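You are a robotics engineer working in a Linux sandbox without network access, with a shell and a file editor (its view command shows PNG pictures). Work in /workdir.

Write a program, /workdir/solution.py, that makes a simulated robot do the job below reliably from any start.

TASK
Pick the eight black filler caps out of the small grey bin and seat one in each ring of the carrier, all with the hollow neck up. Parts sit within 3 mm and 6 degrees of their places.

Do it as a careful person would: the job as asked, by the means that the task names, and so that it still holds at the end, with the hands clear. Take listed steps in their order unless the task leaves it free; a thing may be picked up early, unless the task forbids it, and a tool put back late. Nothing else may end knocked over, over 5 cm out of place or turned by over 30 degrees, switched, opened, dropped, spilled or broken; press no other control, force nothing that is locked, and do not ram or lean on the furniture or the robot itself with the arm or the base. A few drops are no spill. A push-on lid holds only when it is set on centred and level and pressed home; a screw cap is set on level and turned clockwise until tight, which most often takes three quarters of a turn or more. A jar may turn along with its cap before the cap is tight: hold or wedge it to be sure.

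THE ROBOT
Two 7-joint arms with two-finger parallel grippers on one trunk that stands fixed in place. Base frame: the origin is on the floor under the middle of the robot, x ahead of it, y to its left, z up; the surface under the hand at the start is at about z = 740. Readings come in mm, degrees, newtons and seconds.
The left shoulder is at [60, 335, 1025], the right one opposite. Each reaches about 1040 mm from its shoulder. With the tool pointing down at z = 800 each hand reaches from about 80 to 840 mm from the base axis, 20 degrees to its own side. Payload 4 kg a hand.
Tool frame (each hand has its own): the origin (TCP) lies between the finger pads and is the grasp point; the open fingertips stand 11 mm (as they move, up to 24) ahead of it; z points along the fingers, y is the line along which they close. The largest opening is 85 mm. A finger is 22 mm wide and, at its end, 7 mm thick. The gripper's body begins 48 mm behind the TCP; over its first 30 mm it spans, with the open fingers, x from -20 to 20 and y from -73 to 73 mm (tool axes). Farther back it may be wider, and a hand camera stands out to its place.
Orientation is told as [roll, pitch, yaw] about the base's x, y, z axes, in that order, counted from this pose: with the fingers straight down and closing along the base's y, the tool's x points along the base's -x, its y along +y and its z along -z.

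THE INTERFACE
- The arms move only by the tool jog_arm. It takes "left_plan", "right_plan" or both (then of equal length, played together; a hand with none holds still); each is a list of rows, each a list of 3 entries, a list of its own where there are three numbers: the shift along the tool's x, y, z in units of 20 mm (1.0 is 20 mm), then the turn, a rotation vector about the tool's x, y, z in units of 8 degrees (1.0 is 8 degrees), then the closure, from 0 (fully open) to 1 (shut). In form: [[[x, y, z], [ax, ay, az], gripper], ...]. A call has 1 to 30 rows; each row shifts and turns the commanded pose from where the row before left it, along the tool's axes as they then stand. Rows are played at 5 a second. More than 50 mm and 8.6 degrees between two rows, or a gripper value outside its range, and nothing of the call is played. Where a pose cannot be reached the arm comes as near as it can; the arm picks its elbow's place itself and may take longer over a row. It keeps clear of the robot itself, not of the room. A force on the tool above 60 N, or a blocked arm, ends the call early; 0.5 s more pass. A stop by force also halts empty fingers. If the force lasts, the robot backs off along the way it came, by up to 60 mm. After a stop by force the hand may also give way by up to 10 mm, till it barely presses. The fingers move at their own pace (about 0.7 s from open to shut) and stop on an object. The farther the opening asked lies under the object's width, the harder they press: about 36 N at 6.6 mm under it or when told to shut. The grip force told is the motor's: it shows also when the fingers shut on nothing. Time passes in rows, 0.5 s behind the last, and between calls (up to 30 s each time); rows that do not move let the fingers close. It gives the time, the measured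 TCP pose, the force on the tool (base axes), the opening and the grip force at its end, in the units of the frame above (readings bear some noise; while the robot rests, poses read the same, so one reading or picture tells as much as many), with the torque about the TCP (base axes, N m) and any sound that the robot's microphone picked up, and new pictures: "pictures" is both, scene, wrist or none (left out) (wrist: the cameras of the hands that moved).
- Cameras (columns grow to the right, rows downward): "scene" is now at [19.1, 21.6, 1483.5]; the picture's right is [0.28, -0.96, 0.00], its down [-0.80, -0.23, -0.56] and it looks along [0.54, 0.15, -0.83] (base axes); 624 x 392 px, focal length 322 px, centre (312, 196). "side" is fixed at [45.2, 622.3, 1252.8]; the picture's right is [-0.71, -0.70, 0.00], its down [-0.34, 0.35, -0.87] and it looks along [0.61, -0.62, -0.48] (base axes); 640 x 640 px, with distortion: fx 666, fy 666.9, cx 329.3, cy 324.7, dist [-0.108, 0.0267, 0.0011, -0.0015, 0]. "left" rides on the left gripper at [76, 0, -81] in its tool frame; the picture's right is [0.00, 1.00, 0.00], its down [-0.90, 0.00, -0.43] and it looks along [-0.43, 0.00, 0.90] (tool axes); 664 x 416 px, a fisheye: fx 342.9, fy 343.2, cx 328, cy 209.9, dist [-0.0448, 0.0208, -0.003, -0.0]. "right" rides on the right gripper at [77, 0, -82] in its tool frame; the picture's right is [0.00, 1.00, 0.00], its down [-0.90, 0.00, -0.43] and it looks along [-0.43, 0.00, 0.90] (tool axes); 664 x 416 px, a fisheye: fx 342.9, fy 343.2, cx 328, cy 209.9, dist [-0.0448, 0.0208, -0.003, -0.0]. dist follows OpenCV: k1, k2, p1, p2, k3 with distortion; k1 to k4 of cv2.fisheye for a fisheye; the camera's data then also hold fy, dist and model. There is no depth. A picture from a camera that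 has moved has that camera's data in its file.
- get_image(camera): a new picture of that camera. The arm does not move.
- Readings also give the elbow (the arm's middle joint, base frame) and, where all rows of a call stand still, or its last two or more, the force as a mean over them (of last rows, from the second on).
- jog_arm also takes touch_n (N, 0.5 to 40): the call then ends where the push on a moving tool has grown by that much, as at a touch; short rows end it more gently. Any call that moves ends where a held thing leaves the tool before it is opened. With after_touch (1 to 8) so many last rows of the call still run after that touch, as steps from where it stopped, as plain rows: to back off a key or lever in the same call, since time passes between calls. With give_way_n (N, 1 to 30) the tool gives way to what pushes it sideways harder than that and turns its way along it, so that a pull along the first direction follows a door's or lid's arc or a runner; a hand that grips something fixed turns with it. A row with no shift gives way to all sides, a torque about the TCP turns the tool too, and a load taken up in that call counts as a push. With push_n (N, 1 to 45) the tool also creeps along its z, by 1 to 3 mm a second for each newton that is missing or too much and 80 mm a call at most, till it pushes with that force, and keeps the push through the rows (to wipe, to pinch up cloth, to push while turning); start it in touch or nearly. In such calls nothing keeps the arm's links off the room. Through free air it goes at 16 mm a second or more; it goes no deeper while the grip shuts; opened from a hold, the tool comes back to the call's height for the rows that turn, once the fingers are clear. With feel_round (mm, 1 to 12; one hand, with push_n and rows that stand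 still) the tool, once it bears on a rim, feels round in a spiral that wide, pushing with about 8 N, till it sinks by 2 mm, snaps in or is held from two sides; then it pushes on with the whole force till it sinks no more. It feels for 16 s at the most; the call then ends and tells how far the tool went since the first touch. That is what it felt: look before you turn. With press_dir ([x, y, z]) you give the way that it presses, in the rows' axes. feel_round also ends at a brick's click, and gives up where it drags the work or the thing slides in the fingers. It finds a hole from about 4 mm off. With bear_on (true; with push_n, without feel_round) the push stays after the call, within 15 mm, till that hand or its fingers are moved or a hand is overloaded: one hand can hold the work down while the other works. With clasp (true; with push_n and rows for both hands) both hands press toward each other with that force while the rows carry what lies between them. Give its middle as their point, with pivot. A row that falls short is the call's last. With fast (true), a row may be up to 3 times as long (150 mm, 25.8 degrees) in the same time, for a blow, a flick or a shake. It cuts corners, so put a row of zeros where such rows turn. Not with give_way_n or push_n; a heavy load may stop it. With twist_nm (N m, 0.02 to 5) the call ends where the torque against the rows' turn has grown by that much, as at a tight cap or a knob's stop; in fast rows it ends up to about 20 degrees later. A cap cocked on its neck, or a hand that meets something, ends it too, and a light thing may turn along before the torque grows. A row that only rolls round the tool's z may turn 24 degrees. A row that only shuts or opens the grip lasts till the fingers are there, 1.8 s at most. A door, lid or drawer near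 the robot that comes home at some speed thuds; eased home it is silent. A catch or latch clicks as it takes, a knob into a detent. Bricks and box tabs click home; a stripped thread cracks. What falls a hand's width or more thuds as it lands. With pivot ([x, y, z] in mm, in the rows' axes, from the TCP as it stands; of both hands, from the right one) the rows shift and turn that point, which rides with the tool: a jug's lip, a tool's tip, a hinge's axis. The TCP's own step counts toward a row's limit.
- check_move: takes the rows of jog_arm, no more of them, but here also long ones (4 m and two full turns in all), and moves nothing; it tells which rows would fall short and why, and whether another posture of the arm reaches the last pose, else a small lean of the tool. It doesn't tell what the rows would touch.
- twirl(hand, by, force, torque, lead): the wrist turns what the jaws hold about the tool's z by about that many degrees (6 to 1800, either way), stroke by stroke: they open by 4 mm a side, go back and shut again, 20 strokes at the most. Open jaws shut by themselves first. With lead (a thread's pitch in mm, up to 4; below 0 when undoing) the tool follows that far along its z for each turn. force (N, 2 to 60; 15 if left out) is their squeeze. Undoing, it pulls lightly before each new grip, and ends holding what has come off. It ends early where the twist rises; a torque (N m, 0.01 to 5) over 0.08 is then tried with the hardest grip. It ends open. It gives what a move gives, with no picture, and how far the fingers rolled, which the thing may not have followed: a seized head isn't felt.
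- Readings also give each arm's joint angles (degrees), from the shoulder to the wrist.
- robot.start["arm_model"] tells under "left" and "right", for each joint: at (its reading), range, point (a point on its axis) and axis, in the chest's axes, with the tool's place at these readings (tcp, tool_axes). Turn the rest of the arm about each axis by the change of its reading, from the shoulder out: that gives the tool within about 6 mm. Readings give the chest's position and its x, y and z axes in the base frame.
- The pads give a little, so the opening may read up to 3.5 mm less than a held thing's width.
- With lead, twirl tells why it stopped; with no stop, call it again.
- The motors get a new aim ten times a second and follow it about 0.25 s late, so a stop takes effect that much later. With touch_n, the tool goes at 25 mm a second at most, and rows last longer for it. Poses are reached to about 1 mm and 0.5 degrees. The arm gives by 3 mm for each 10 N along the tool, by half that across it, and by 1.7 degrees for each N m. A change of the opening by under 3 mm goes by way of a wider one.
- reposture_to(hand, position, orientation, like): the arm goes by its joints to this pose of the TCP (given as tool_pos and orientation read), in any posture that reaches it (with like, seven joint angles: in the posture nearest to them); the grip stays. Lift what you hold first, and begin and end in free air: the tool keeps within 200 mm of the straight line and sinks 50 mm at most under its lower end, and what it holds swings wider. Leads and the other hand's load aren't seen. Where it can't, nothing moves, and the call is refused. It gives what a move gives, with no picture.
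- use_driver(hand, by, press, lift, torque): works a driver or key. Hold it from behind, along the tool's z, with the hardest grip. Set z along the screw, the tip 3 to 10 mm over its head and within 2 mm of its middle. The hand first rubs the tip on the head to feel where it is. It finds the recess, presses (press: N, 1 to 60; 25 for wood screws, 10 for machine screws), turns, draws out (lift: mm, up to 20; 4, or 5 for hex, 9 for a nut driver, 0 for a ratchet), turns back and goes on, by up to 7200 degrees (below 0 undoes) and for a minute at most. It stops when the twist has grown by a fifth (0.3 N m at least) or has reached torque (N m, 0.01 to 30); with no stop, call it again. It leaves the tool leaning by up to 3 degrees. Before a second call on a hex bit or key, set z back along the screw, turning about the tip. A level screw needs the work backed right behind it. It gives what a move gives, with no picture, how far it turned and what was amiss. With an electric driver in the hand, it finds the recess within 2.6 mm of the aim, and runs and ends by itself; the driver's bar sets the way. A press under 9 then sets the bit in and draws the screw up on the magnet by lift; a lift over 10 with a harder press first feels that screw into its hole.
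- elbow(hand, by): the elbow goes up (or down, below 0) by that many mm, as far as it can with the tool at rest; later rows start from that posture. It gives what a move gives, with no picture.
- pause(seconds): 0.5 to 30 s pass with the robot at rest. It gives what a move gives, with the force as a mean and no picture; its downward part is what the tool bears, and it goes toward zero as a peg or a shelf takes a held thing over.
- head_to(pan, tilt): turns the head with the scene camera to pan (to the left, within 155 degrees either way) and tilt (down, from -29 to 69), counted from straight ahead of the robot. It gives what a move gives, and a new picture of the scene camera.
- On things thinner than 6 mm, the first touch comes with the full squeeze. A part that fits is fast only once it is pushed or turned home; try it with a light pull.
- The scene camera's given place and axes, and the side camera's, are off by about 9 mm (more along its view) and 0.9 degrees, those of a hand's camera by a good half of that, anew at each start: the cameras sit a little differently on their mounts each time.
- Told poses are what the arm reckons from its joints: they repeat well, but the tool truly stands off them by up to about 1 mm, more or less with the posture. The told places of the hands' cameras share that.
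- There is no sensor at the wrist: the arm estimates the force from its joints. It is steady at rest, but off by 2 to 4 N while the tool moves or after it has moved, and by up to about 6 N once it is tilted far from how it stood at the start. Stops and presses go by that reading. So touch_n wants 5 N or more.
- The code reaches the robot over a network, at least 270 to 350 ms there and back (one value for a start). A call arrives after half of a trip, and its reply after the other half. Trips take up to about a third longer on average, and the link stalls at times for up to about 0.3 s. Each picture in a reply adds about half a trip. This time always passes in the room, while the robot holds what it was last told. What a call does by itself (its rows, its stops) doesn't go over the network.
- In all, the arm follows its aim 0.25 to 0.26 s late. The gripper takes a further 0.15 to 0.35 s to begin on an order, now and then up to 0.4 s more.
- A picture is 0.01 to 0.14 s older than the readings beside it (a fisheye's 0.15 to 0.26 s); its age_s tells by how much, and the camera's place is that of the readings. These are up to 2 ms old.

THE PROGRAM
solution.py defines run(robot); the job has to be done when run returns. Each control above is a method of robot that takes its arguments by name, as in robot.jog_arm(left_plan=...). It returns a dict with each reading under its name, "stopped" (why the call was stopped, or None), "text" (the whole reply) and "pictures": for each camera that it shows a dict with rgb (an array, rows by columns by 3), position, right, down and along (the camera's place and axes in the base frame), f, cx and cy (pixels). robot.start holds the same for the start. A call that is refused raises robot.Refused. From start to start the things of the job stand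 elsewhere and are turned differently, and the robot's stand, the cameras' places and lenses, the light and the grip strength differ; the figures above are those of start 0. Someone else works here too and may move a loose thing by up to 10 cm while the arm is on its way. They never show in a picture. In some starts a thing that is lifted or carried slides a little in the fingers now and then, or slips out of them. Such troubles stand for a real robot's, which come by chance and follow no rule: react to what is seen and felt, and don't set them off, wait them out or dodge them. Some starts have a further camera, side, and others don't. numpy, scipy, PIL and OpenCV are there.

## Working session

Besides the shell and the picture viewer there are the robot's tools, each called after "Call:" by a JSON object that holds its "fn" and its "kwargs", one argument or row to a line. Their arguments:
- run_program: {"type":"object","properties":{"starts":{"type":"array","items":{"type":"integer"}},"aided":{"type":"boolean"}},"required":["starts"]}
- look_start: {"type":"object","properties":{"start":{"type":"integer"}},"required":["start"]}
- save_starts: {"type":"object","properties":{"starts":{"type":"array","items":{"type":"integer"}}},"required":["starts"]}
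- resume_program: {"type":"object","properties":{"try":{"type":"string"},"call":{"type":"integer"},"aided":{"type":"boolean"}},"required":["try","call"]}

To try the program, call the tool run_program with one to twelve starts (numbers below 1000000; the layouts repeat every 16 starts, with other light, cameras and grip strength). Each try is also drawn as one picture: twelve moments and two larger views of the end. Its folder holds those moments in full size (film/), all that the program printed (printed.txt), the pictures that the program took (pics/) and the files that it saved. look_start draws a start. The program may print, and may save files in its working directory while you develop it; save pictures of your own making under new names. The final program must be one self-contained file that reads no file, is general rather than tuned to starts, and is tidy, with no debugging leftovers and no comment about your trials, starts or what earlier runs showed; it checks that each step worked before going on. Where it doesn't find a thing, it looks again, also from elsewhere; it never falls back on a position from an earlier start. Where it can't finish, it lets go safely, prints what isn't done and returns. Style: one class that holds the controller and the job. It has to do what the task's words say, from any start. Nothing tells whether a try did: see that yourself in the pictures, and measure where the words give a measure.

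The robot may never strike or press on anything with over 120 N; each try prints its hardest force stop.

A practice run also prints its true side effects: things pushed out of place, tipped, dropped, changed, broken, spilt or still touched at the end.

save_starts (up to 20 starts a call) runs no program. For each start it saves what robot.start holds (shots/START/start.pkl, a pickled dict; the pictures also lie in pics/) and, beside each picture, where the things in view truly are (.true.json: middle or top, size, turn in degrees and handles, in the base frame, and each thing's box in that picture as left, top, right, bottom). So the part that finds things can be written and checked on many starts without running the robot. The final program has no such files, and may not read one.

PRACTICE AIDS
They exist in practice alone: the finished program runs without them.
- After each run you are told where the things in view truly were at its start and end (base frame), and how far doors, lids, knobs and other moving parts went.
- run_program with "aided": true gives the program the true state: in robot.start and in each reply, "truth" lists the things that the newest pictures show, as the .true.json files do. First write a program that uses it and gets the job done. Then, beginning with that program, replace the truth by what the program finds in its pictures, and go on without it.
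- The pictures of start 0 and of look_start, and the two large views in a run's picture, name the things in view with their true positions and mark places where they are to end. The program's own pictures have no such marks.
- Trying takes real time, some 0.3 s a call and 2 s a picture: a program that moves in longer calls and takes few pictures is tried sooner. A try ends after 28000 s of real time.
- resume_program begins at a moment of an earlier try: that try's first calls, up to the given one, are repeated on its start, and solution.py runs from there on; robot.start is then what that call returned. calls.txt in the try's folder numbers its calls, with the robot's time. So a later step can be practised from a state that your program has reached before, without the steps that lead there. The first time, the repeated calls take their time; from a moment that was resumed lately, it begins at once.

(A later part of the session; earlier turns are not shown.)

```bash
cd /workdir && cat src/p2_see.py
```

```text
# --- The job -----------------------------------------------------------------

class CapSeater:
    """Looks, plans and moves. A step that goes wrong raises RuntimeError."""

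    def __init__(self, robot):
        self.robot, self.now = robot, robot.start
        self.arms = {hand: arm_model(robot.start, hand) for hand in HANDS}
        self.mounts = {
            hand: np.linalg.inv(self.tool(hand)) @ camera_pose(robot.start["pictures"][hand])
            for hand in HANDS}
        self.closure = dict.fromkeys(HANDS, 0.0)
        self.held = {}  # hand: its grip, the cap's pose in its tool frame, and if that is usable
        self.table_z = ROUGH_TABLE_Z
        self.carrier = self.bin = None
        self.caps, self.views = [], []  # loose caps, and the newest views
        self.filled, self.doubtful = set(), set()  # indices of PERCHES
        self.table_seen = np.zeros((len(MAP_X), len(MAP_Y)), bool)
        self.other_seen = self.table_seen.copy()
        self.free_room = np.full(self.table_seen.shape, np.inf)
        self.calibrated = self.surveyed = False
        self.aim, self.misses = None, []  # the tool pose being tried, and those that failed

    # Readings and pictures

    def tool(self, hand):
        pose = shift(*self.now[hand + "_tool_pos"])
        pose[:3, :3] = Rotation.from_euler("xyz", self.now[hand + "_orientation"],
                                           degrees=True).as_matrix()
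        return pose @ POINTING_DOWN

    def opening(self, hand):
        return self.now[hand + "_gripper_width"]

    def angles(self, hand):
        return np.array(self.now[hand + "_joint angles"])

    def view_of(self, hand, picture):
        rgb = picture["rgb"].astype(np.float32)
        red, green, blue = cv2.split(np.log(cv2.GaussianBlur(rgb, (0, 0), 2.0) + 8))
        hands = [thing(gripper_shape(self.opening(each)), self.tool(each)) for each in HANDS]
        held = {each: thing(CAP, self.tool(each) @ hold.pose) for each, hold in self.held.items()}
        return SimpleNamespace(
            hand=hand, tool=self.tool(hand), pose=self.tool(hand) @ self.mounts[hand],
            opening=self.opening(hand), hands=hands, held=held,
            clear=None, spots=None, clipped=(rgb.max(2) > 248).astype(np.float32),
            focal=np.array([picture["f"], picture["fy"]]),
            centre=np.array([picture["cx"], picture["cy"]]),
            lens=np.append(picture["dist"][3::-1], 1.0),
            grey=cv2.GaussianBlur(rgb.mean(2), (0, 0), 0.6), green=green - (red + blue) / 2)

    def look(self, hand):
        self.take(self.robot.pause(seconds=0.5))
        view = self.view_of(hand, self.robot.get_image(camera=hand)["pictures"][hand])
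        self.views = self.views[-11:] + [view]
        return view

    # Fitting outlines

    def seat_pose(self, perch):
        return self.carrier.pose @ shift(*PERCHES[perch], SEAT_Z)

    def things(self):
        seated = [thing(CAP, self.seat_pose(ring)) for ring in self.filled | self.doubtful]
        return [item for item in (self.carrier, self.bin) if item] + self.caps + seated

    def adjust(self, fits, reaches, things=(), axes=None, mounts=False):
        """Move things, and with mounts the cameras, till their outlines lie on the edges seen.

        fits holds a thing, its views and its play: by how much it may shift and turn
        along axes. Edges are sought within each of reaches (pixels) in turn.
        """
        play = np.ravel([each for _, _, each in fits] + [MOUNT_PLAY if mounts else FIXED] * 2)
        moved = np.zeros(len(play))
        axes = turn() if axes is None else shift(*-axes[:3, 3]) @ axes
        for reach in reaches:
            normal, pull = np.diag(play ** -2), -moved * play ** -2
            frames = [shift(*item.pose[:3, 3]) @ axes for item, _, _ in fits]
            for slot, (item, views, _) in enumerate(fits):
                for view in views:
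                    edges = visible_outline(view, item, things)
                    if len(edges.points) == 0:
                        continue
                    offset, contrast, scale = nearest_edges(view, edges, reach)
                    weight = (edges.trust * np.clip(contrast / 0.15, 0, 1) ** 2
                              / (1 + (offset / (0.4 * reach)) ** 2) ** 2)
                    rows = np.zeros((len(offset), len(fits) + 2, 6))
                    rows[:, slot] = edge_rates(frames[slot], edges)
                    rows[:, HANDS.index(view.hand) - 2] = -edge_rates(view.pose, edges)
                    rows = rows.reshape(len(offset), -1) * scale[:, None]
                    normal += rows.T @ (rows * weight[:, None])
                    pull += rows.T @ (offset * weight)
            step = np.linalg.solve(normal, pull)
            moved += step
            steps = [shift(*each[:3]) @ turn(*each[3:]) for each in step.reshape(-1, 6)]
            for (item, _, _), frame, each in zip(fits, frames, steps):
                item.pose = frame @ each @ np.linalg.inv(frame) @ item.pose
            if mounts:
                for hand, each in zip(HANDS, steps[-2:]):
                    self.remount(hand, self.mounts[hand] @ each, [v for f in fits for v in f[1]])

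    def remount(self, hand, mount, views=()):
        self.mounts[hand] = mount
        for view in self.views + list(views):
            if view.hand == hand:
                view.pose, view.clear = view.tool @ mount, None

    def find_pads(self, hand):
        """Shift a hand's camera so that its open pads are where the pictures show them."""
        views = [view for view in self.views if view.hand == hand]
        view = SimpleNamespace(**vars(views[-1]))
        view.grey = np.max([each.grey for each in views], 0)
        pads = thing(pads_shape(view.opening), view.tool)
        best = np.zeros(3)
        for step in (3.0, 0.75):
            edges = outline(pads.form, pads.pose, view.pose[:3, 3])
            grid = best + step * np.transpose(combinations(*[range(-n, n + 1) for n in (5, 5, 8)]))
            scores = edge_score(view, edges, step * 0.8, -grid @ view.pose[:3, :3].T)
            best = grid[scores.mean(1).argmax()]
        self.remount(hand, self.mounts[hand] @ shift(*best), [view])
        return pads, [view], FIXED

    # Finding things

    def search_furniture(self, views):
        """Rough poses of the carrier, by its dark rings, and of the bin, by its rim's edges."""
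        dark, rim, count = 0, 0, 0.5
        for view in views:
            grey, seen = mapped(view, view.grey, self.table_z + BIN_HIGH - 1)
            slopes = grain(view, map_points(self.table_z + BIN_HIGH), *CELL * np.eye(3)[:2])
            dark += seen * (grey < 0.45 * np.percentile(view.grey, 80))
            rim += seen * slopes / (np.abs(slopes) + 0.01)
            count += seen
        _, x, y, yaw = best_match(lambda yaw: dark / count, carrier_pattern, range(0, 180, 4))
        carrier = shift(x, y, self.table_z) @ turn(z=yaw)
        rim *= (gap_to(CARRIER_BASE, carrier, map_points(self.table_z)) > 10) / count
        _, x, y, yaw = best_match(lambda yaw: (rim * np.exp(-2j * np.radians(yaw))).real,
                                  bin_pattern, range(0, 90, 3))
        return carrier, shift(x, y, self.table_z) @ turn(z=yaw)

    def fit_furniture(self, poses, views, pads):
        """Fit carrier and bin from rough poses on; tells whether both are plainly seen."""
        carrier, box = thing(CARRIER, poses[0]), thing(BIN, poses[1])
        fits = [(item, views, (10, 10, 2, 0.1, 0.1, 4)) for item in (carrier, box)] + pads
        for reaches in ((12, 9, 6), (4, 3, 2, 2)):
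            things = [carrier, box] + [thing(CAP, carrier.pose @ shift(*ring, SEAT_Z))
                                       for ring in RINGS if self.calibrated]
            self.adjust(fits, reaches, things, mounts=bool(pads))
        if min(traced(views, carrier, things), traced(views, box, things)) < PLAIN:
            return False
        self.carrier, self.bin = carrier, box
        return True

    def map_obstacles(self, view):
        """Whatever large thing hides the table, save carrier and bin, is kept away from."""
        green, seen = mapped(view, view.green, self.table_z)
        seen &= mapped(view, view.clipped, self.table_z)[0] < 0.1
        bright = mapped(view, view.grey, self.table_z)[0] > 0.3 * np.percentile(view.grey, 80)
        neutral, greenest = np.percentile(np.append(green[seen & bright], 0), (5, 80))
        if greenest - neutral < 0.047:  # washed out, or with hardly any table in sight
            return
        table = seen & bright & (green > (neutral + greenest) / 2)
        other = seen & ~table
        points = map_points(self.table_z)[other]
        for form, item in ((BIN, self.bin), (CARRIER, self.carrier), (CARRIER_BASE, self.carrier)):
            other[other] = ~sight_meets(form, item.pose, view.pose[:3, 3], points, grow=8.0)
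            points = map_points(self.table_z)[other]
        self.table_seen |= table
        self.other_seen |= other
        hidden, bar = self.other_seen & ~self.table_seen, np.ones((45, 5))
        blocked = ndimage.binary_opening(hidden, bar) | ndimage.binary_opening(hidden, bar.T)
        if blocked.any():
            self.free_room = CELL * ndimage.distance_transform_edt(~blocked)

    def floor_under(self, point):
        if np.abs(to_local(self.bin.pose, point)[:2]).max() < BIN_HALF:
            return self.table_z + BIN_FLOOR
        on_base = gap_to(CARRIER_BASE, self.carrier.pose, np.append(point[:2], self.table_z)) < 1
        return self.table_z + 6.0 * on_base

    def identify(self, point, views, things):
        """The cap that best explains the outlines near a point, or None."""
        offsets = np.transpose(combinations(np.arange(-12, 13, 3.0), np.arange(-12, 13, 3.0), [0]))
        trials = []
        for lean, height, yaws in RESTS:
            poses = shift(*point[:2], self.floor_under(point) + height) @ turn(z=yaws) @ turn(lean)
            trials += best_placed(poses, offsets, views, things)[:2]
        best, least = None, 0.66
        for pose in trials:
            cap = thing(CAP, pose)
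            self.adjust([(cap, views, LYING_PLAY)], (5, 3, 2, 2), things)
            scores, counts = support(views, cap, things)
            if counts[1] > 10:
                face = traced(views, cap, inside_only=True)
            else:
                face = 0.9 * rib_seen(views, cap.pose)[0] if cap.pose[2, 2] < -0.9 else 0.7
            score = (scores[0] * counts[0] / (counts[0] + 8) + 0.5 * (face - 0.7)
                     - 0.12 * (abs(cap.pose[2, 2]) < 0.7))
            if counts[0] >= 30 and score > least and traced(views[-1:], cap, things) > PLAIN:
                best, least = cap, score
        if best:
            best.views = views
            if best.pose[2, 2] < -0.9:
                best.pose = best.pose @ turn(z=rib_seen(views, best.pose)[1])
        return best

    def identify_on_perch(self, perch, views):
        """The cap that lies askew on the carrier, or None. Dark on dark, it has few edges."""
        seat = self.seat_pose(perch)
        images = [unexplained(view, self.all_but_perch(perch)) for view in views]
        solid = to_world(self.carrier.pose, np.vstack(CARRIER.edges)[:, :3])
        solid = solid[np.linalg.norm(solid - seat[:3, 3], axis=1) < 55]
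        x, y = combinations(*[np.arange(-120, 121, 20)] * 2)
        poses = (seat @ turn(x, y))[np.hypot(x, y) <= 120]
        offsets = np.transpose(combinations(*[np.arange(-n, n + 1, 4.0) for n in (20, 20, 8)]))
        for step in (10, 5, 3, 0):
            scores = np.array([
                sum(cover_score(view, image, pose, offsets) for view, image in zip(views, images))
                + 2 * np.minimum(gap_to(CAP, pose, solid - offsets[:, None]), 0).sum(1)
                for pose in poses])
            best = (shift(*offsets[scores.argmax(1)].T) @ poses)[np.argsort(-scores.max(1))[:6]]
            steps = np.arange(-1, 2) * step
            poses = (best[:, None] @ turn(*combinations(steps, steps))).reshape(-1, 4, 4)
            offsets = np.transpose(combinations(*[np.arange(-2, 3) * step / 5] * 3))
        level_y = aligned(best[0], turn(y=90))
        return thing(CAP, level_y) if scores.max() > 30 * len(views) else None

    def spots_in(self, view):
        if view.spots is None:
            spots = dark_spots(view, self.table_z + 23)
            spots = spots[(self.free_room[cell_of(spots)] > 10)
                          & (np.linalg.norm(spots - view.pose[:3, 3], axis=1) < 600)]
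            view.spots = spots[in_sight(view, spots, [self.carrier])]
        return view.spots

    def views_showing(self, point):
        """The newest views with a dark spot at a point."""
        return [view for view in self.views
                if (np.linalg.norm(self.spots_in(view) - point, axis=1) < 16).any()][-3:]

    def find_caps(self, view):
        """Bring the list of loose caps up to date with a view."""
        things = self.things()
        self.caps = [cap for cap in self.caps if distance(view.pose, cap.pose) > 400
                     or len(visible_outline(view, cap, things).points) < 55
                     or traced([view], cap, things) > 0.3]
        for spot in self.spots_in(view):
            near = [cap for cap in self.caps if distance(cap.pose, shift(*spot)) < 33]
            if all(traced([view], cap, self.things()) < PLAIN for cap in near):
                self.learn_cap(spot, near)

    def learn_cap(self, spot, replaced):
        others = [item for item in self.things() if all(item is not cap for cap in replaced)]
        views = self.views_showing(spot)
        for some in [views] * bool(views) + [[view] for view in views[::-1] if len(views) > 1]:
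            cap = self.identify(spot, some, others)
            if cap and traced(views[-1:], cap, others) > PLAIN:
                self.caps = [each for each in self.caps if distance(each.pose, cap.pose) > 33]
                self.caps.append(cap)
                return cap
        return None
```

```bash
cd /workdir && sed -n 338,396p src/p1_base.py
```

```text
    return (shift(z=grip.contact) @ turn(y=grip.facing + tilt)
            @ shift(aside, 0, grip.depth - np.abs(aside) - fingertip(grip.width)))


def backed_off(tools, length):
    """Tools moved as steeply upward as is possible at right angles to their closing line."""
    closing = tools[..., :3, 1]
    way = unit((0.0, 0.0, 1.0) - closing * closing[..., 2:])
    return shift(*np.moveaxis(length * way, -1, 0)) @ tools


def thing(form, pose):
    return SimpleNamespace(form=form, pose=pose, views=[])


def gap_to(form, pose, points):
    """The signed distance from points to a shape."""
    local = to_local(pose, points)
    gap = np.full(points.shape[:-1], np.inf)
    for x, y, low, high, inner, outer in form.tubes:
        radius = np.hypot(local[..., 0] - x, local[..., 1] - y)
        across = np.maximum(radius - outer, inner - radius) if inner else radius - outer
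        along = np.maximum(low - local[..., 2], local[..., 2] - high)
        gap = np.minimum(gap, np.hypot(np.maximum(across, 0), np.maximum(along, 0))
                         + np.minimum(np.maximum(across, along), 0))
    for low, high in form.boxes:
        out = np.maximum(low - local, local - high)
        gap = np.minimum(gap, np.linalg.norm(np.maximum(out, 0), axis=-1)
                         + np.minimum(out.max(-1), 0))
    return gap


def sight_meets(form, pose, eye, points, limit=np.inf, grow=0.0):
    """Which lines of sight meet a shape; with limit=1, only before they reach the points."""
    eye = to_local(pose, eye)
    sight = to_local(pose, points) - eye
    sight[np.abs(sight) < 1e-6] = 1e-6
    met = np.zeros(len(sight), bool)
    if (np.linalg.norm(np.cross(eye, unit(sight)), axis=1) > form.size + 2 * grow).all():
        return met
    for x, y, low, high, inner, outer in form.tubes:
        ends = (np.array([[low - grow], [high + grow]]) - eye[2]) / sight[:, 2]
        enter, leave = np.maximum(ends.min(0), 0), np.minimum(ends.max(0), limit)
        origin = eye[:2] - (x, y)
        a, b = (sight[:, :2] ** 2).sum(1), sight[:, :2] @ origin
        at = np.stack([np.minimum(np.maximum(-b / a, enter), leave), enter, leave])
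        radius = np.sqrt(np.abs(a * at * at + 2 * b * at + origin @ origin))
        met |= (enter <= leave) & (radius[0] <= outer + grow) & (radius.max(0) >= inner - grow)
    for low, high in form.boxes:
        first, second = (low - grow - eye) / sight, (high + grow - eye) / sight
        met |= (np.maximum(np.minimum(first, second).max(1), 0)
                <= np.minimum(np.maximum(first, second).min(1), limit))
    return met


def outline(form, pose, eye):
    """A shape's edges as seen from eye: points, and normals from dark to light.

    Their part is 0 on the silhouette, 1 on the mouth and 2 on the boss; trust tells
```

```bash
cd /workdir && sed -n 1,300p src/p3_do.py
```

```text
    def all_but_perch(self, perch):
        return [item for item in self.things() if distance(item.pose, self.seat_pose(perch)) > 20]

    def neck_seen(self, perch, views):
        """How plainly, up to 1, the mouth and the boss of a seated cap are seen at a perch."""
        return traced(views, thing(CAP, self.seat_pose(perch)), inside_only=True)

    def perch_empty(self, perch, views):
        """Whether light ground, and not the shine of a cap, is plainly seen at a perch."""
        seat, others = self.seat_pose(perch), self.all_but_perch(perch)
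        points = to_world(seat, np.vstack([circle(0, 0, FLANGE_HIGH, r, 12) for r in (5, 12)])[:, :3])
        light = []
        for view in views:
            if distance(view.pose, seat) < 520:
                levels = sample(view.grey, project(view, points[in_sight(view, points, others)]))
                light += list((levels > 0.3 * np.percentile(view.grey, 80))
                              & (self.neck_seen(perch, [view]) < 0.39))
        return len(light) >= 10 and np.mean(light) > 0.6

    def cap_seated(self, ring, view):
        """Whether a view from close by shows a cap that sits level in a ring, neck up."""
        seat, others = self.seat_pose(ring), self.all_but_perch(ring)
        cap = thing(CAP, seat)
        self.adjust([(cap, [view], SEATED_PLAY)], (4, 3, 2, 2), others)
        scores, counts = support([view], cap, others)
        return (counts[1] >= 16 and scores[1:].min() > 0.37
                and distance(cap.pose, seat) < 2.8 and axis_angle(cap.pose, seat) < 5)

    def follow_furniture(self, view):
        """Fit the carrier to a new view, and notice if it or the bin was moved."""
        things = self.things()
        for item in (self.carrier, self.bin):
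            before, count = item.pose, len(visible_outline(view, item, things).points)
            if distance(view.pose, before) > 380 or count < 50:
                continue
            if item is self.carrier:
                self.adjust([(item, [view], STANDING_PLAY)], (4, 3, 2, 2), things)
            if traced([view], item, things) < PLAIN - 8 / count or distance(before, item.pose) > 4:
                raise RuntimeError("the carrier or the bin is not where it was")

    def measure_hold(self, hand, views):
        """Find how the cap sits in the fingers, for it may have slid; tells if it is seen."""
        hold, things, tool = self.held[hand], self.things(), self.tool(hand)
        expected = tool @ hold.pose
        cap = thing(CAP, expected)
        for view in views:
            view.held[hand] = cap
        offsets = np.transpose(combinations(np.arange(-12, 13, 1.5), [0], np.arange(-12, 13, 1.5)))
        moves, pivot, ranking = offsets @ tool[:3, :3].T, shift(z=hold.grip.contact), []
        for tilt in range(-40, 41, 5):
            cap.pose = expected @ pivot @ turn(y=tilt) @ np.linalg.inv(pivot)
            scores = np.hstack([edge_score(view, visible_outline(view, cap, things), 1.2, moves)
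                                for view in views])
            scores = (scores.sum(1) / (scores.shape[1] + 10) - 0.003 * abs(tilt)
                      - 0.005 * np.linalg.norm(offsets, axis=1))
            ranking.append((scores.max(), shift(*moves[scores.argmax()]) @ cap.pose))
        trials = []
        for pose, play, handicap in ((expected, HELD_PLAY, 0.0),
                                     (max(ranking, key=lambda trial: trial[0])[1], SLID_PLAY, 0.1)):
            cap.pose = pose
            self.adjust([(cap, views, play)], (4, 3, 2, 2), things, axes=tool)
            trials.append((traced(views, cap, things) - handicap, cap.pose))
        score, cap.pose = max(trials, key=lambda trial: trial[0])
        if score < 0.3:
            cap.pose, hold.usable = expected, False
        hold.pose = np.linalg.inv(tool) @ cap.pose
        return hold.usable

    def survey(self):
        """Look at the table from above, and from elsewhere while a cap or a way to it is missing."""
        searching = not (self.caps or self.held or len(self.filled) == len(RINGS))
        for hand in HANDS:
            self.lift(hand)
        self.views = [] if self.calibrated else [
            self.view_of(hand, self.robot.start["pictures"][hand]) for hand in HANDS]
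        for x, y, yaw in LOOKOUTS:
            for hand in HANDS:
                try:
                    if SIDE[hand] * self.tool(OTHER[hand])[1, 3] > y - 330:
                        self.park(OTHER[hand])
                    self.travel(hand, shift(x, SIDE[hand] * y, self.table_z + 280)
                                @ turn(z=SIDE[hand] * (yaw - 180)) @ turn(y=-25) @ turn(z=180)
                                @ POINTING_DOWN)
                except RuntimeError as trouble:
                    print(f"Looking from where the {hand} hand is: {trouble}.")
                self.look(hand)
            self.surveyed = self.take_stock()
            missing = len(RINGS) - len(self.filled) - len(self.caps) - len(self.held)
            if missing <= 0:
                self.doubtful = set()
            if (self.surveyed and missing <= (0 if searching else len(self.doubtful))
                    and (self.held or not self.caps or self.plan_pick(self.caps))):
                break
        if not self.surveyed:
            raise RuntimeError("the carrier and the bin are not found")

    def take_stock(self):
        """Find all things in the views at hand; tells whether carrier and bin are found."""
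        pads = [] if self.calibrated else [self.find_pads(hand) for hand in HANDS]
        seats = [self.seat_pose(ring) for ring in self.filled]
        known = self.calibrated and (self.carrier.pose, self.bin.pose)
        if not (known and self.fit_furniture(known, self.views, pads)
                or self.fit_furniture(self.search_furniture(self.views), self.views, pads)):
            return False
        self.table_z = self.bin.pose[2, 3] = self.carrier.pose[2, 3]
        for view in self.views:
            self.map_obstacles(view)
        self.filled = {ring for ring in range(len(RINGS)) for seat in seats
                       if distance(self.seat_pose(ring), seat) < 25
                       and max(self.neck_seen(ring, [view]) for view in self.views) > 0.5}
        self.doubtful = set()
        self.doubtful = {perch for perch in range(len(PERCHES))
                         if perch not in self.filled and not self.perch_empty(perch, self.views)}
        for view in self.views[::-1]:
            self.find_caps(view)
        if pads:
            fits = [(item, self.views, STANDING_PLAY) for item in (self.carrier, self.bin)]
            fits += [(cap, cap.views, LYING_PLAY) for cap in self.caps if len(cap.views) > 1]
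            self.adjust(fits + pads, (3, 2, 2), self.things(), mounts=True)
        self.calibrated = True
        return True

    # Planning

    def clearance(self, tools, opening, hold=None, but=None):
        """How far the hand, and a cap in it, keeps from everything known at each of tools."""
        spheres = hand_spheres(opening)
        if hold:
            spheres = np.vstack([spheres, np.append(hold.pose[:3, 3], FLANGE_R + 2)])
        points, radii = to_world(tools, spheres[:, :3]), spheres[:, 3]
        gaps = points[..., 2] - self.table_z
        low = gaps - radii < 110
        obstacles = [item for item in self.things() if item is not but]
        obstacles += [thing(CARRIER_BASE, self.carrier.pose)] if self.carrier else []
        for item in obstacles:
            form = CAP_BULK if item.form is CAP else item.form
            near = low & (np.linalg.norm(points - item.pose[:3, 3], axis=-1) - radii < form.size + 25)
            gaps[near] = np.minimum(gaps[near], gap_to(form, item.pose, points[near]))
        # The instruction card leans back against the wall, so there is room over its foot.
        # What is mapped nearer than x = 340 is only the floor.
        points[..., 0] = np.maximum(points[..., 0] - 0.35 * (points[..., 2] - self.table_z), 340)
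        return (np.minimum(gaps, self.free_room[cell_of(points)] - CELL) - radii).min(-1)

    def effort(self, hand, tools):
        """What it costs an arm to take up each of tools; infinite where it cannot."""
        angles, room = postures(self.arms[hand], tools)
        cost = np.abs(angles - self.angles(hand)).max(1) / 150 + np.maximum(20 - room, 0) / 12
        failures = sum((np.abs(tools[:, :3, 1] @ missed[:3, 1]) > 0.9)
                       & (distance(tools, missed) < 25) for missed in self.misses)
        cost += np.where(failures < 3, 6 * failures, np.inf)
        other = self.arms[OTHER[hand]]
        parked = np.vstack(arm_points(other, postures(other, self.parking(OTHER[hand]))[0]))
        gaps = cdist(arm_points(self.arms[hand], angles).reshape(-1, 3), parked)
        return np.where((room > 4) & (gaps.reshape(len(tools), -1).min(1) > ARM_GAP), cost, np.inf)

    def parking(self, hand):
        """The poses in which a hand may wait at its own side."""
        return shift(*PARKING[hand], self.table_z + 180) @ turn(z=[180, 0]) @ POINTING_DOWN

    def raised(self, tools):
        return shift(z=np.maximum(self.table_z + TRAVEL_HEIGHT - tools[..., 2, 3], 0)) @ tools

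    def open_rings(self):
        """The empty rings of the row that is being filled; the row farther off comes first."""
        rows = sorted((range(4), range(4, 8)), key=lambda row: (
            -len(self.filled & set(row)), -sum(self.seat_pose(ring)[0, 3] for ring in row)))
        rows = [[ring for ring in row if ring not in self.filled | self.doubtful
                 and all(distance(cap.pose, self.seat_pose(ring)) > 55 for cap in self.caps)]
                for row in rows]
        return rows[0] or rows[1]

    def seating_tilts(self, hand):
        """For each tilt of a hold by the neck, whether the hand reaches an open ring with it."""
        seats = np.array([self.seat_pose(ring) for ring in self.open_rings() or range(len(RINGS))])
        index, spins, tilts = combinations(range(len(seats)), range(0, 360, 45), NECK.tilts)
        tools = self.raised(seats[index] @ turn(z=spins) @ grasp_pose(NECK, tilts))
        fine = np.isfinite(self.effort(hand, tools)) & (self.clearance(tools, NECK.opening) > 5)
        return {tilt: fine[tilts == tilt].any() for tilt in NECK.tilts}

    def plan_pick(self, caps, hands=HANDS):
        """The cheapest way to take one of caps, or None."""
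        seating = {hand: self.seating_tilts(hand) for hand in HANDS if caps}
        best = None
        for cap in caps:
            for grip in ([NECK] if cap.pose[2, 2] > 0.7 else [FLANGE, RIB]) + LIPS:
                if best and best.cost < grip.cost + 1:
                    continue
                spins, tilts = combinations(grip.spins, grip.tilts)
                tools = cap.pose @ turn(z=spins) @ grasp_pose(grip, tilts)
                steep = axis_angle(tools, POINTING_DOWN) < 42
                tools, tilts = tools[steep], tilts[steep]
                if len(tools) == 0:
                    continue
                high = self.raised(backed_off(tools, APPROACH))
                way = [high] + [backed_off(tools, length) for length in (22, 10, 0)]
                gap = np.min([self.clearance(poses, grip.opening, but=cap) for poses in way]
                             + [self.clearance(tools, grip.width, but=cap) + 1], 0)
                fits = gap > (-0.5 if grip is LIPS[-1] else 2)
                cost = (grip.cost + np.where(fits, np.maximum(9 - gap, 0) ** 2 / 8, np.inf)
                        + (axis_angle(tools, POINTING_DOWN) / 35) ** 2
                        + (np.minimum(np.abs(tilts), 40) / 30) ** 2)
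                eyes = (backed_off(tools, APPROACH) @ self.mounts["left"] - cap.pose)[:, :3, 3]
                cost += 0.8 * (np.abs(unit(eyes) @ cap.pose[:3, 2]) > 0.955)  # it shines head-on
                for hand in hands:
                    if grip is NECK:
                        direct = np.array([seating[hand][tilt] for tilt in tilts])
                    else:
                        direct = any(seating[OTHER[hand]].values())
                    total = cost + self.effort(hand, tools) + self.effort(hand, high) + 5 * (1 - direct)
                    i = total.argmin()
                    if total[i] < (best.cost if best else np.inf):
                        best = SimpleNamespace(
                            cost=total[i], cap=cap, hand=hand, grip=grip, tilt=tilts[i],
                            grasp=np.linalg.inv(cap.pose) @ tools[i], high=high[i])
        return best

    def plan_setting(self, hand, targets, costs=0.0):
        """The index of the best of the poses for the held cap, or None."""
        hold = self.held[hand]
        tools = targets @ np.linalg.inv(hold.pose)
        costs = costs + (axis_angle(tools, POINTING_DOWN) / 35) ** 2
        fine = np.isfinite(costs) & (axis_angle(tools, POINTING_DOWN) < 50)
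        if not fine.any():
            return None
        tools, high = tools[fine], self.raised(tools[fine])
        gap = np.minimum(self.clearance(tools, hold.grip.opening),
                         self.clearance(high, hold.grip.opening))
        costs = (costs[fine] + self.effort(hand, tools) + self.effort(hand, high)
                 + np.where(gap > 0.5, 0, np.inf))
        return np.flatnonzero(fine)[costs.argmin()] if np.isfinite(costs.min()) else None

    def plan_handover(self, giver):
        """The giver's tool pose, and the taker's grasp and tilt, for passing a cap on."""
        taker, hold = OTHER[giver], self.held[giver]
        x, y, z, yaw, spin = combinations((420, 480), (-60, 0, 60), (160, 210), (-30, 0, 30),
                                          range(0, 360, 45))
        caps = shift(x, y, self.table_z + z) @ turn(z=yaw) @ turn(90 * SIDE[giver]) @ turn(z=spin)
        gives = caps @ np.linalg.inv(hold.pose)
        costs = (self.effort(giver, gives) + self.effort(giver, gives @ shift(z=-STANDOFF))
                 + z / 100 - gives[:, 2, 0])
        for poses in (gives, gives @ shift(z=-STANDOFF)):
            costs[self.clearance(poses, hold.grip.opening, hold) < 20] = np.inf
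        order = np.argsort(costs)[:80]
        seating, plans = self.seating_tilts(taker), []
        for cross, tilt in zip(*combinations((-90, 90), (-20, 0, 20))):
            grasp = turn(z=cross) @ grasp_pose(NECK, tilt)
            own = hand_spheres(hold.grip.opening)
            other = hand_spheres(NECK.opening)
            apart = cdist(own[:, :3], to_world(hold.pose @ grasp, other[:, :3]))
            if (apart - own[:, 3:] - other[:, 3]).min() < 5:
                continue
            total = costs[order] + (tilt / 30) ** 2 + 5 * (not seating[tilt])
            for poses in (caps[order] @ grasp, caps[order] @ shift(z=STANDOFF) @ grasp):
                total = total + self.effort(taker, poses)
                total[self.clearance(poses, NECK.opening) < 20] = np.inf
            plans.append((total.min(), gives[order[total.argmin()]], grasp, tilt))
        plans = [plan for plan in plans if np.isfinite(plan[0])]
        return min(plans, key=lambda plan: plan[0])[1:] if plans else None

    def route(self, hand, start, goal, depth=3):
        """Joint angles to pass, goal included, so that the hand stays high and clear."""
        arm, angles = self.arms[hand], np.linspace(start, goal, 17)
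        tools = forward(arm, angles)[0]
        line = np.linspace(tools[0], tools[-1], 17)
        gaps = self.clearance(tools, self.opening(hand), self.held.get(hand))
        if (line[:, 2, 3].min() - tools[:, 2, 3].min() < 35 and distance(tools, line).max() < 120
                and gaps.min() > min(12, gaps[0] - 2, gaps[-1] - 2)):
            return [goal]
        back, up = combinations((30, 90, -20), (15, 60, 110))
        middles = shift(*(line[8] - tools[8])[:3, 3]) @ shift(-back, 0, up) @ tools[8]
        vias, short = inverse(arm, middles, angles[[8] * len(middles)], 10)
        gaps = self.clearance(middles, self.opening(hand), self.held.get(hand))
        costs = np.where((short < 3) & (joint_room(arm, vias) > 0),
                         np.maximum(30 - gaps, 0) + np.hypot(back - 30, up) / 10, np.inf)
        if depth == 0 or np.isinf(costs.min()):
            raise RuntimeError(f"no free way for the {hand} hand")
        via = vias[costs.argmin()]
        return self.route(hand, start, via, depth - 1) + self.route(hand, via, goal, depth - 1)

    # Moving

    def take(self, reply):
        """Keep a reply's readings, and notice a cap that has left the fingers."""
        self.now = reply
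        for hand, hold in list(self.held.items()):
            hold.usable &= abs(self.opening(hand) - hold.grip.width) < 7
            if self.opening(hand) < 1.5:
                del self.held[hand]
                raise RuntimeError(f"a cap slipped out of the {hand} hand")

    def glide(self, hand, *goals, step=45.0, **guard):
        """Move along straight lines; gives how far from the last goal the tool ends."""
        pose, rows = self.tool(hand), []
        for goal in goals:
            for each in straight_path(pose, goal, step):
                rows.append([(to_local(pose, each[:3, 3]) / 20).tolist(),
                             (turn_between(pose, each) / 8).tolist(), self.closure[hand]])
                pose = each
        for first in range(0, len(rows), 30):
```

```bash
cd /workdir && sed -n 300,600p src/p3_do.py; cat dev/t_seat.py; cat dev/seat_cases.py; cat dev/rec.py
```

```text
        for first in range(0, len(rows), 30):
            self.take(self.robot.jog_arm(**{hand + "_plan": rows[first:first + 30]}, **guard,
                                         pictures="none"))
            if self.now["stopped"]:
                break
        return distance(self.tool(hand), pose)

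    def set_opening(self, hand, opening):
        self.closure[hand] = max(1 - opening / FULL_OPENING, 0.0)
        self.glide(hand, self.tool(hand))

    def lift(self, hand):
        tool = self.tool(hand)
        if distance(tool, self.raised(tool)) > 8:
            self.glide(hand, self.raised(tool), step=20.0)

    def swing(self, hand, angles, pose):
        """Go to a pose by the joints or, where that is refused, along the same way by rows."""
        try:
            self.take(self.robot.reposture_to(
                hand=hand, position=pose[:3, 3].tolist(),
                orientation=roll_pitch_yaw(pose).tolist(), like=angles.tolist()))
        except self.robot.Refused:
            way = forward(self.arms[hand], np.linspace(self.angles(hand), angles, 9)[1:-1])[0]
            self.glide(hand, *way, pose, step=25.0)

    def travel(self, hand, goal):
        """Go to a pose in free air, elbow up."""
        arm = self.arms[hand]
        (angles,), (room,) = postures(arm, goal[None])
        if room < 0:
            raise RuntimeError(f"the {hand} hand cannot reach where it is to go")
        self.lift(hand)
        if np.abs(angles - self.angles(hand)).max() < 25 and distance(self.tool(hand), goal) < 60:
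            self.glide(hand, goal)
        else:
            for via in self.route(hand, self.angles(hand), angles):
                self.swing(hand, via, goal if via is angles else forward(arm, via[None])[0][0])
                if self.now["stopped"]:
                    break
        if distance(self.tool(hand), goal) > 4:
            raise RuntimeError(f"the {hand} hand stopped on its way")

    def park(self, hand):
        poses = self.parking(hand)
        if distance(self.tool(hand), poses[0]) > 30:
            self.travel(hand, poses[self.effort(hand, poses).argmin()])

    # The steps of the job

    def grasp(self, hand, grip, tilt):
        """Shut the fingers; the cap is held if they stop at the right width."""
        self.set_opening(hand, 0.0)
        if not max(grip.width - 4, 2) < self.opening(hand) < grip.width + 2.5:
            self.set_opening(hand, max(grip.opening, self.opening(hand) + 8))
            raise RuntimeError(f"the {hand} hand did not get hold of the cap")
        pose = np.linalg.inv(grasp_pose(grip, tilt))
        self.held[hand] = SimpleNamespace(grip=grip, pose=pose, usable=grip not in LIPS)
        self.aim = None

    def release(self, hand):
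        self.aim = None
        self.set_opening(hand, max(self.held.pop(hand).grip.opening, self.opening(hand) + 8))

    def look_at(self, hand, cap):
        """Look again at a cap and its surroundings; gives the cap as now seen, or None."""
        view = self.look(hand)
        self.follow_furniture(view)
        self.find_caps(view)
        near = [each for each in self.caps if distance(each.pose, cap.pose) < 33]
        if near and traced([view], near[0], self.things()) > PLAIN:
            return self.learn_cap(near[0].pose[:3, 3], near) or near[0]
        self.caps = [each for each in self.caps if distance(each.pose, cap.pose) >= 33]
        return None

    def go_above(self, plan):
        self.aim = plan.cap.pose @ plan.grasp
        self.park(OTHER[plan.hand])
        self.travel(plan.hand, plan.high)
        self.set_opening(plan.hand, plan.grip.opening)

    def take_up(self, plan, pose):
        """Go down to the cap at a pose and grasp it."""
        tool = pose @ plan.grasp
        if self.glide(plan.hand, backed_off(tool, 35), tool, step=5.0, touch_n=10.0) > 3:
            raise RuntimeError("the fingers met something on the way to a cap")
        self.grasp(plan.hand, plan.grip, plan.tilt)
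        self.caps = [cap for cap in self.caps if distance(cap.pose, pose) > 20]

    def draw_out(self, hand, pose, idle):
        """Lift a cap off the carrier. One that has sunk into a ring is rolled out over the rim."""
        start, lean = self.tool(hand), unit(pose[:2, 2])
        sunk = pose[2, 2] > 0.3 and pose[2, 3] < self.table_z + SEAT_Z + 2
        rim = shift(*(pose[:2, 3] + RING_WALL_R * lean), self.table_z + RING_HIGH)
        rolls = rim @ turn(*np.outer((-lean[1], lean[0]), (28, 20, 12))) @ np.linalg.inv(rim) @ start
        rolled = next(iter(rolls[sunk & (self.clearance(rolls, self.opening(hand)) > 0)]), start)
        short = self.glide(hand, rolled, shift(z=16) @ rolled, step=2.0, touch_n=22.0)
        if short > 8 or self.now[hand + "_force"][2] < idle - 6.5:
            self.glide(hand, rolled, start, step=2.0, touch_n=22.0)
            self.release(hand)
            self.aim = start
            raise RuntimeError("a cap is caught in a ring")
        self.lift(hand)

    def pick(self):
        """Take a loose cap, unless the looks on the way call for another plan."""
        plan = self.plan_pick(self.caps)
        if plan is None:
            raise RuntimeError("no loose cap is found within reach")
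        hand, grip = plan.hand, plan.grip
        self.go_above(plan)
        cap = self.look_at(hand, plan.cap)
        plan = self.plan_pick([cap], [hand]) if cap else None
        if plan is None:
            return
        self.aim = cap.pose @ plan.grasp
        if plan.grip is not grip:
            self.set_opening(hand, plan.grip.opening)
        if np.linalg.norm(turn_between(self.tool(hand), plan.high)) > 20:
            self.travel(hand, plan.high)
        self.glide(hand, plan.high, backed_off(self.aim, APPROACH), step=25.0)
        seen = self.look_at(hand, cap)
        if seen and distance(seen.pose, cap.pose) < 6 and axis_angle(seen.pose, cap.pose) < 12:
            self.take_up(plan, aligned(seen.pose, cap.pose))
            self.lift(hand)

    def turn_over(self, giver):
        """Pass the cap to the other hand, which takes it by the neck."""
        taker, plan = OTHER[giver], self.plan_handover(giver)
        if plan is None:
            self.held[giver].usable = False
            return
        give, grasp, tilt = plan
        self.aim = give
        self.set_opening(taker, NECK.opening)
        self.travel(giver, give)
        self.travel(taker, give @ self.held[giver].pose @ shift(z=STANDOFF) @ grasp)
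        back = {giver: self.tool(giver) @ shift(z=-STANDOFF), taker: self.tool(taker)}
        try:
            if not self.measure_hold(giver, [self.look(hand) for hand in HANDS]):
                raise RuntimeError("the cap that is to be passed on is not plainly seen")
            cap = self.tool(giver) @ self.held[giver].pose
            if self.glide(taker, cap @ shift(z=40) @ grasp, cap @ grasp, step=5.0, touch_n=10.0) > 3:
                raise RuntimeError("the hands touched in passing a cap")
            self.grasp(taker, NECK, tilt)
        except RuntimeError:
            self.glide(taker, back[taker], step=20.0)
            self.park(taker)
            raise
        self.release(giver)
        try:
            self.glide(giver, back[giver], step=20.0)
        finally:
            self.park(giver)

    def seat(self, hand):
        """Set the cap into an open ring, unless the looks on the way call for another plan."""
        hold = self.held[hand]
        rings, spins = combinations(self.open_rings(), range(0, 360, 15))
        seats = np.array([self.seat_pose(ring) for ring in rings]) @ turn(z=spins)
        from_other = np.linalg.norm(seats[:, :3, 3] - self.arms[OTHER[hand]].points[1], axis=1)
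        best = self.plan_setting(hand, seats, -from_other / 100)
        if best is None:
            hold.usable = False
            return
        ring, self.aim = rings[best], seats[best] @ np.linalg.inv(hold.pose)
        self.park(OTHER[hand])
        self.travel(hand, self.raised(self.aim))
        for above, below, step in ((50, 24, 5.0), (15, -0.7, 2.5)):
            view = self.look(hand)
            if not self.measure_hold(hand, [view]) or self.plan_setting(hand, seats[[best]]) is None:
                return
            self.follow_furniture(view)
            tool = self.seat_pose(ring) @ turn(z=spins[best]) @ np.linalg.inv(hold.pose)
            if self.glide(hand, *shift(z=[above, below]) @ tool, step=step, touch_n=9.0) > 5.5:
                self.doubtful.add(ring)
                hold.usable = False
                return
        self.release(hand)
        self.lift(hand)
        (self.filled if self.cap_seated(ring, self.look(hand)) else self.doubtful).add(ring)
        self.surveyed = len(self.filled) < len(RINGS)  # a last look at it all

    def inspect(self, perch):
        """Look closely at a perch from three sides, and take a cap that lies wrongly on it."""
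        spins, tilts = combinations(range(0, 360, 30), NECK.tilts)
        tools = self.raised(self.seat_pose(perch) @ turn(z=spins) @ grasp_pose(NECK, tilts))
        costs = np.array([self.effort(hand, tools) + (tilts / 20) ** 2 for hand in HANDS])
        costs[:, self.clearance(tools, NECK.opening) < 10] = np.inf
        views, seated = [], 0
        while len(views) < 3 and np.isfinite(costs.min()):
            which, best = np.unravel_index(costs.argmin(), costs.shape)
            hand = HANDS[which]
            costs[:, np.cos(np.radians(spins - spins[best])) > 0.4] = np.inf
            self.park(OTHER[hand])
            self.travel(hand, tools[best])
            self.set_opening(hand, NECK.opening)
            views.append(self.look(hand))
            self.follow_furniture(views[-1])
            if self.perch_empty(perch, views[-1:]):
                return
            seated += perch < len(RINGS) and self.cap_seated(perch, views[-1])
            if seated == 2:  # from one side alone, a leaning cap can look level
                return self.filled.add(perch)
        cap = self.identify_on_perch(perch, views) if views else None
        plan = cap and self.plan_pick([cap])
        if not plan:
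            raise RuntimeError("there is no way to take what lies askew on the carrier")
        self.go_above(plan)
        idle = self.now[plan.hand + "_force"][2]
        self.take_up(plan, cap.pose)
        self.draw_out(plan.hand, cap.pose, idle)

    def room_at(self, places):
        """How far points on the table are from everything known."""
        things = self.things() + [thing(CARRIER_BASE, self.carrier.pose)]
        return np.min([self.free_room[cell_of(places)] * self.table_seen[cell_of(places)]]
                      + [gap_to(item.form, item.pose, places + (0, 0, 20)) for item in things], 0)

    def put_down(self, hand):
        """Set the held cap on a free part of the table that both hands reach well."""
        x, y = combinations(range(340, 660, 30), range(-300, 301, 30))
        places = shift(x, y, self.table_z)
        room = self.room_at(places[:, :3, 3])
        costs = np.hypot(x - 480, y) / 100 + np.where(room > 45, np.maximum(85 - room, 0) / 10, np.inf)
        index, rest, yaw = combinations(np.argsort(costs)[:4], range(len(RESTS)), range(0, 360, 30))
        lean, height = np.array([each[:2] for each in RESTS])[rest].T
        targets = np.vstack([places[index] @ shift(z=height) @ turn(z=yaw) @ turn(y=way * lean)
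                             for way in (1, -1)])
        best = self.plan_setting(hand, targets, np.tile(costs[index] + 3 * np.maximum(rest - 1, 0), 2))
        if best is None:
            raise RuntimeError("there is no place to put the cap down")
        target, self.aim = targets[best], targets[best] @ np.linalg.inv(self.held[hand].pose)
        self.park(OTHER[hand])
        self.travel(hand, self.raised(self.aim))
        view = self.look(hand)
        self.measure_hold(hand, [view])
        self.find_caps(view)
        if any(distance(cap.pose, target) < 70 for cap in self.caps):
            return
        tool = target @ np.linalg.inv(self.held[hand].pose)
        if self.glide(hand, *shift(z=[45, -3]) @ tool, step=4.0, touch_n=8.0) > 20:
            raise RuntimeError("something is in the way of putting the cap down")
        self.release(hand)
        self.caps.append(thing(CAP, target))
        self.lift(hand)
        self.views = []
        self.find_caps(self.look(hand))

    def step(self):
        """Do what is next."""
        if self.aim is not None:
            self.aim, self.misses = None, self.misses + [self.aim]
        hand = next(iter(self.held), None)
        if not self.surveyed:
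            self.survey()
        elif hand and not (self.held[hand].usable and self.open_rings()):
            self.put_down(hand)
        elif hand and self.held[hand].grip is NECK:
            self.seat(hand)
        elif hand:
            self.turn_over(hand)
        elif self.doubtful:
            self.inspect(self.doubtful.pop())
        else:
            self.pick()

    def give_up(self):
        """Put down what is held, and clear the hands away."""
        for action in (self.put_down, self.park):
            for hand in HANDS:
                try:
                    if hand in self.held or action == self.park:
                        action(hand)
                except (RuntimeError, self.robot.Refused) as trouble:
                    print(f"In clearing the {hand} hand away: {trouble}.")
        print(f"Not done: {len(RINGS) - len(self.filled)} rings are not seen to hold a cap.")

    def work(self):
        troubles = 0
        for _ in range(MOST_STEPS):
            try:
                self.step()
            except (RuntimeError, self.robot.Refused) as trouble:
                print(f"Looking again: {trouble}.")
                self.surveyed, troubles = False, troubles + 1
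            if self.surveyed and len(self.filled) == len(RINGS):
                return print("Done: all caps are seen to sit in their rings.")
            if troubles > MOST_TROUBLES:
                break
        return self.give_up()


def run(robot):
    CapSeater(robot).work()
exec(open('/workdir/dev/lg.py').read())
def cases():
    J,L=surveyed('010_start32')
    for f in 'ab':
        for o in pickle.load(open(f'/tmp/seat_{f}.pkl','rb')):
            o=SimpleNamespace(**o); o.view.grey=o.view.grey.astype(np.float32); o.good=o.tilt>=176 and np.linalg.norm(o.off)<4.5
            J.carrier.pose,J.bin.pose,J.filled,J.caps,J.doubtful,J.table_z=o.carrier,o.bin,o.filled,[],set(),o.table
            yield J,o
if __name__=='__main__':
    ims=[]; N=[0,0]; good=[]
    for J,o in cases():
        N[int(o.good)]+=1
        seat,others=J.seat_pose(o.ring),J.all_but_perch(o.ring)
        cap=thing(CAP,seat); J.adjust([(cap,[o.view],SEATED_PLAY)],(4,3,2,2),others); sc,_=support([o.view],cap,others)
        im=lambda:show.overlay(G,o.view,[(cap,(0,255,0))],others,centre=seat[:3,3],half=75,k=1.6,label=f'{o.run[9:]}#{o.n} t{o.tilt} {sc[1]:.2f} {sc[2]:.2f}')
        if not o.good and o.tilt>=150: ims.append(im())
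        if o.good: good.append((sc[1:].min(),im()))
    print(N); good.sort(key=lambda g:g[0])
    cv2.imwrite('v/a.png',tile(ims+[g[1] for g in good[:18-len(ims)]],6))
exec(open('/workdir/dev/lg.py').read())
import re
out=[]
for run in sys.argv[2:]:
    J,L=surveyed(run); notes=open(f'runs/{run}/notes.txt').read(); nbad={}
    for m in re.finditer(r'#(\d+)\]\s+(ring|RING) (\d) \w+ err \[(.*?)\] tilt 180/(\d+)',notes):
        n,ring,tilt=int(m[1]),int(m[3]),int(m[5]); off=np.array(m[4].split(),float)
        if tilt<170:
            nbad[ring,tilt//3]=nbad.get((ring,tilt//3),0)+1
            if nbad[ring,tilt//3]>3: continue
        T=L[n][2]['truth']; car=[t for t in T if 'carrier' in t['name']]
        if not car or car[0]['centre'][2]>773: continue
        car=car[0]; old=J.carrier.pose
        J.carrier.pose=shift(*car['centre'][:2],J.table_z)@turn(z=car['yaw']+(180 if turn(z=car['yaw'])[:3,0]@old[:3,0]<0 else 0))
        J.caps=[]; J.doubtful=set(); J.filled={r for r in range(8) for q in truth_caps(L,n) if np.linalg.norm(q['centre']-J.seat_pose(r)[:3,3])<15}
        v=view_at(J,L,n); J.adjust([(J.carrier,[v],STANDING_PLAY)],(4,3,2,2),J.things())
        out.append(dict(run=run,n=n,ring=ring,tilt=tilt,off=off,was=m[2],carrier=J.carrier.pose,bin=J.bin.pose,filled=J.filled,table=J.table_z,
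          view=SimpleNamespace(**{**vars(v),'grey':v.grey.astype(np.float16),'green':None,'clipped':None})))
pickle.dump(out,open(f'/tmp/seat_{sys.argv[1]}.pkl','wb'))


# ---- development only ----
import pickle, time, traceback
np.set_printoptions(precision=1, suppress=True, linewidth=200)


NOTES = open("notes.txt", "w")
_print = print


def print(*a, **kw):
    _print(*a, **kw)
    if "file" not in kw:
        _print(*a, file=NOTES, flush=True)


STRESS = 3


class Recorder:
    def __init__(self, robot):
        self.robot, self.start, self.Refused, self.marks = robot, robot.start, robot.Refused, []
        self.log, self.truth, self.n = [("start", {}, self.pack(robot.start))], robot.start.get("truth"), 0

    def pack(self, reply):
        reply = dict(reply)
        reply["pictures"] = {k: dict(p, rgb=cv2.imencode(".png", np.asarray(p["rgb"]))[1].tobytes())
                             for k, p in (reply.get("pictures") or {}).items() if k in HANDS}
        return reply

    def __getattr__(self, name):
        def call(**kw):
            self.n += 1
            try:
                reply = getattr(self.robot, name)(**kw)
            except self.Refused as e:
                self.log.append((name, kw, str(e)))
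                print(f"   #{self.n} REFUSED {name} {str(e)[:300]}", file=NOTES)
                raise
            self.log.append((name, kw, self.pack(reply)))
            if reply.get("truth") and reply.get("pictures"):
                self.truth = reply["truth"]
            extra = [l for l in reply["text"].split("\n") if not l.startswith(("left_", "right_", "t:", "chest", "head", "left joints", "right joints", "truth")) and name != "get_image"]
            if reply["stopped"] or extra:
                print(f"   #{self.n} {name} {' | '.join(extra)[:90]}", file=NOTES)
            return reply
        return call


class Dev(CapSeater):
    def say(self, *a):
        print(f"[{self.now['t']:.0f}s #{self.robot.n}]", *a, file=NOTES, flush=True)

    def nearest(self, pose, name="black filler cap"):
        ts = [t for t in self.robot.truth or [] if t["name"] == name]
        if not ts:
            return "no truth"
        t = min(ts, key=lambda t: np.linalg.norm(np.array(t["centre"]) - pose[:3, 3]))
        if name != "black filler cap":
            return f"err {(pose[:3, 3] - t['centre'])[:2]}"
        return f"err {pose[:3, 3] - t['centre']} tilt {180 - axis_angle(pose, shift()):.0f}/{t['tilt']}"

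    def survey(self):
        super().survey()
        self.say("survey: filled", sorted(map(int, self.filled)), "doubtful", sorted(map(int, self.doubtful)), "table", round(self.table_z, 1), "carrier", self.carrier.pose[:3, 3], "bin", self.bin.pose[:3, 3],
                 "caps", [(*map(int, c.pose[:3, 3]), int(axis_angle(c.pose, shift()))) for c in self.caps])

    def plan_pick(self, caps, hands=HANDS):
        p = super().plan_pick(caps, hands)
        self.say("plan", *((p.hand, p.grip.width, p.grip.depth, "tilt", p.tilt, "cost", round(p.cost, 1), p.cap.pose[:3, 3]) if p else ("none",)))
        return p

    def look_at(self, hand, cap):
        c = super().look_at(hand, cap)
        self.say("  look_at", *((self.nearest(c.pose), len(c.views), "views; caps", len(self.caps)) if c else ("gone",)))
        return c

    def measure_hold(self, hand, views):
        before = self.held[hand].pose
        self.robot.marks.append((self.robot.n, hand, self.held[hand].grip.width, before, self.mounts[hand], [(i.pose, i.form is CAP) for i in self.things()]))
        ok = super().measure_hold(hand, views)
        after = self.held[hand].pose
        slide = distance(before, after) + axis_angle(before, after) / 4 if ok else 99
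        self.say("  hold" if slide < 1.5 else "  HOLD", f"{slide:.1f}", (after - before)[:3, 3], turn_between(before, after)[1].round(1), "traced", [round(float(traced([v], v.held[hand], self.things())), 2) for v in views], self.nearest(self.tool(hand) @ after))
        return ok

    drops, rng = 0, None

    def drop(self, hand, here):
        hold = self.held.pop(hand)
        self.set_opening(hand, hold.grip.width + 20)
        self.set_opening(hand, 0)
        self.say("DROP at", here[:3, 3], hold.grip.width)
        self.held[hand] = hold
        self.take(self.now)

    def swing(self, hand, angles, pose):
        self.rng = self.rng or np.random.default_rng(int(self.robot.start["pictures"]["left"]["rgb"].sum()))
        near = self.carrier and distance(pose, self.carrier.pose) < 260
        if hand in self.held and self.held[hand].usable and self.drops < STRESS and self.rng.random() < (0.6 if near else 0.1):
            self.drops += 1
            if near:
                super().swing(hand, angles, pose)
                here = shift(*self.rng.normal(0, 13, 2), -self.rng.uniform(0, 30)) @ pose
                self.glide(hand, here)
                return self.drop(hand, here)
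            q = np.linspace(self.angles(hand), angles, 21)[self.rng.integers(3, 21)]
            here = forward(self.arms[hand], q[None])[0][0]
            super().swing(hand, q, here)
            return self.drop(hand, here)
        super().swing(hand, angles, pose)

    def grasp(self, hand, grip, tilt):
        try:
            super().grasp(hand, grip, tilt)
        finally:
            self.say("  grasp", hand, self.opening(hand), "F", self.now[hand + "_force"])

    def release(self, hand):
        self.say("  release", hand, "F", self.now[hand + "_force"], "cap at", (self.tool(hand) @ self.held[hand].pose)[:3, 3], "carrier", self.nearest(self.carrier.pose, "ring carrier"))
        super().release(hand)

    def cap_seated(self, ring, view):
        s = super().cap_seated(ring, view)
        self.say("  ring" if s else "  RING", ring, "seated" if s else "amiss", self.nearest(self.seat_pose(ring)))
        return s

    def inspect(self, ring):
        self.say("INSPECT", ring)
        return super().inspect(ring)

    def identify_on_perch(self, ring, views):
        c = super().identify_on_perch(ring, views)
        self.say("  on_ring", self.nearest(c.pose) if c else None)
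        return c

    def draw_out(self, hand, pose, idle):
        self.say("draw_out", hand, "idle", idle, "F", self.now[hand + "_force"], "z", round(pose[2, 3] - self.table_z - SEAT_Z, 1))
        super().draw_out(hand, pose, idle)
        self.say("  out; F", self.robot.log[-2][2][hand + "_force"], self.now[hand + "_force"])

    def turn_over(self, hand):
        self.say("turn_over", hand)
        super().turn_over(hand)

    def put_down(self, hand):
        self.say("put_down", hand)
        super().put_down(hand)

    def seat(self, hand):
        self.say("seat", hand)
        return super().seat(hand)


def run(robot):
    if not all(hand in (robot.start.get("pictures") or {}) for hand in HANDS):
        row = [[[0, 0, 0], [0, 0, 0], 0.0]] * 6
        reply = robot.jog_arm(left_plan=row, right_plan=row, pictures="none")
        shots = {hand: robot.get_image(camera=hand) for hand in HANDS}
        robot.start.update(reply, pictures={hand: shots[hand]["pictures"][hand] for hand in HANDS},
                           truth=shots["left"].get("truth"))
    rec = Recorder(robot)
    t0 = time.process_time()
    try:
        job = Dev(rec)
        job.work()
        print("end: t", job.now["t"], "calls", rec.n, "cpu", round(time.process_time() - t0), "filled", len(job.filled))
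    except Exception:
        print(traceback.format_exc())
    pickle.dump(rec.log, open("log.pkl", "wb"))
    pickle.dump(rec.marks, open("marks.pkl", "wb"))
```

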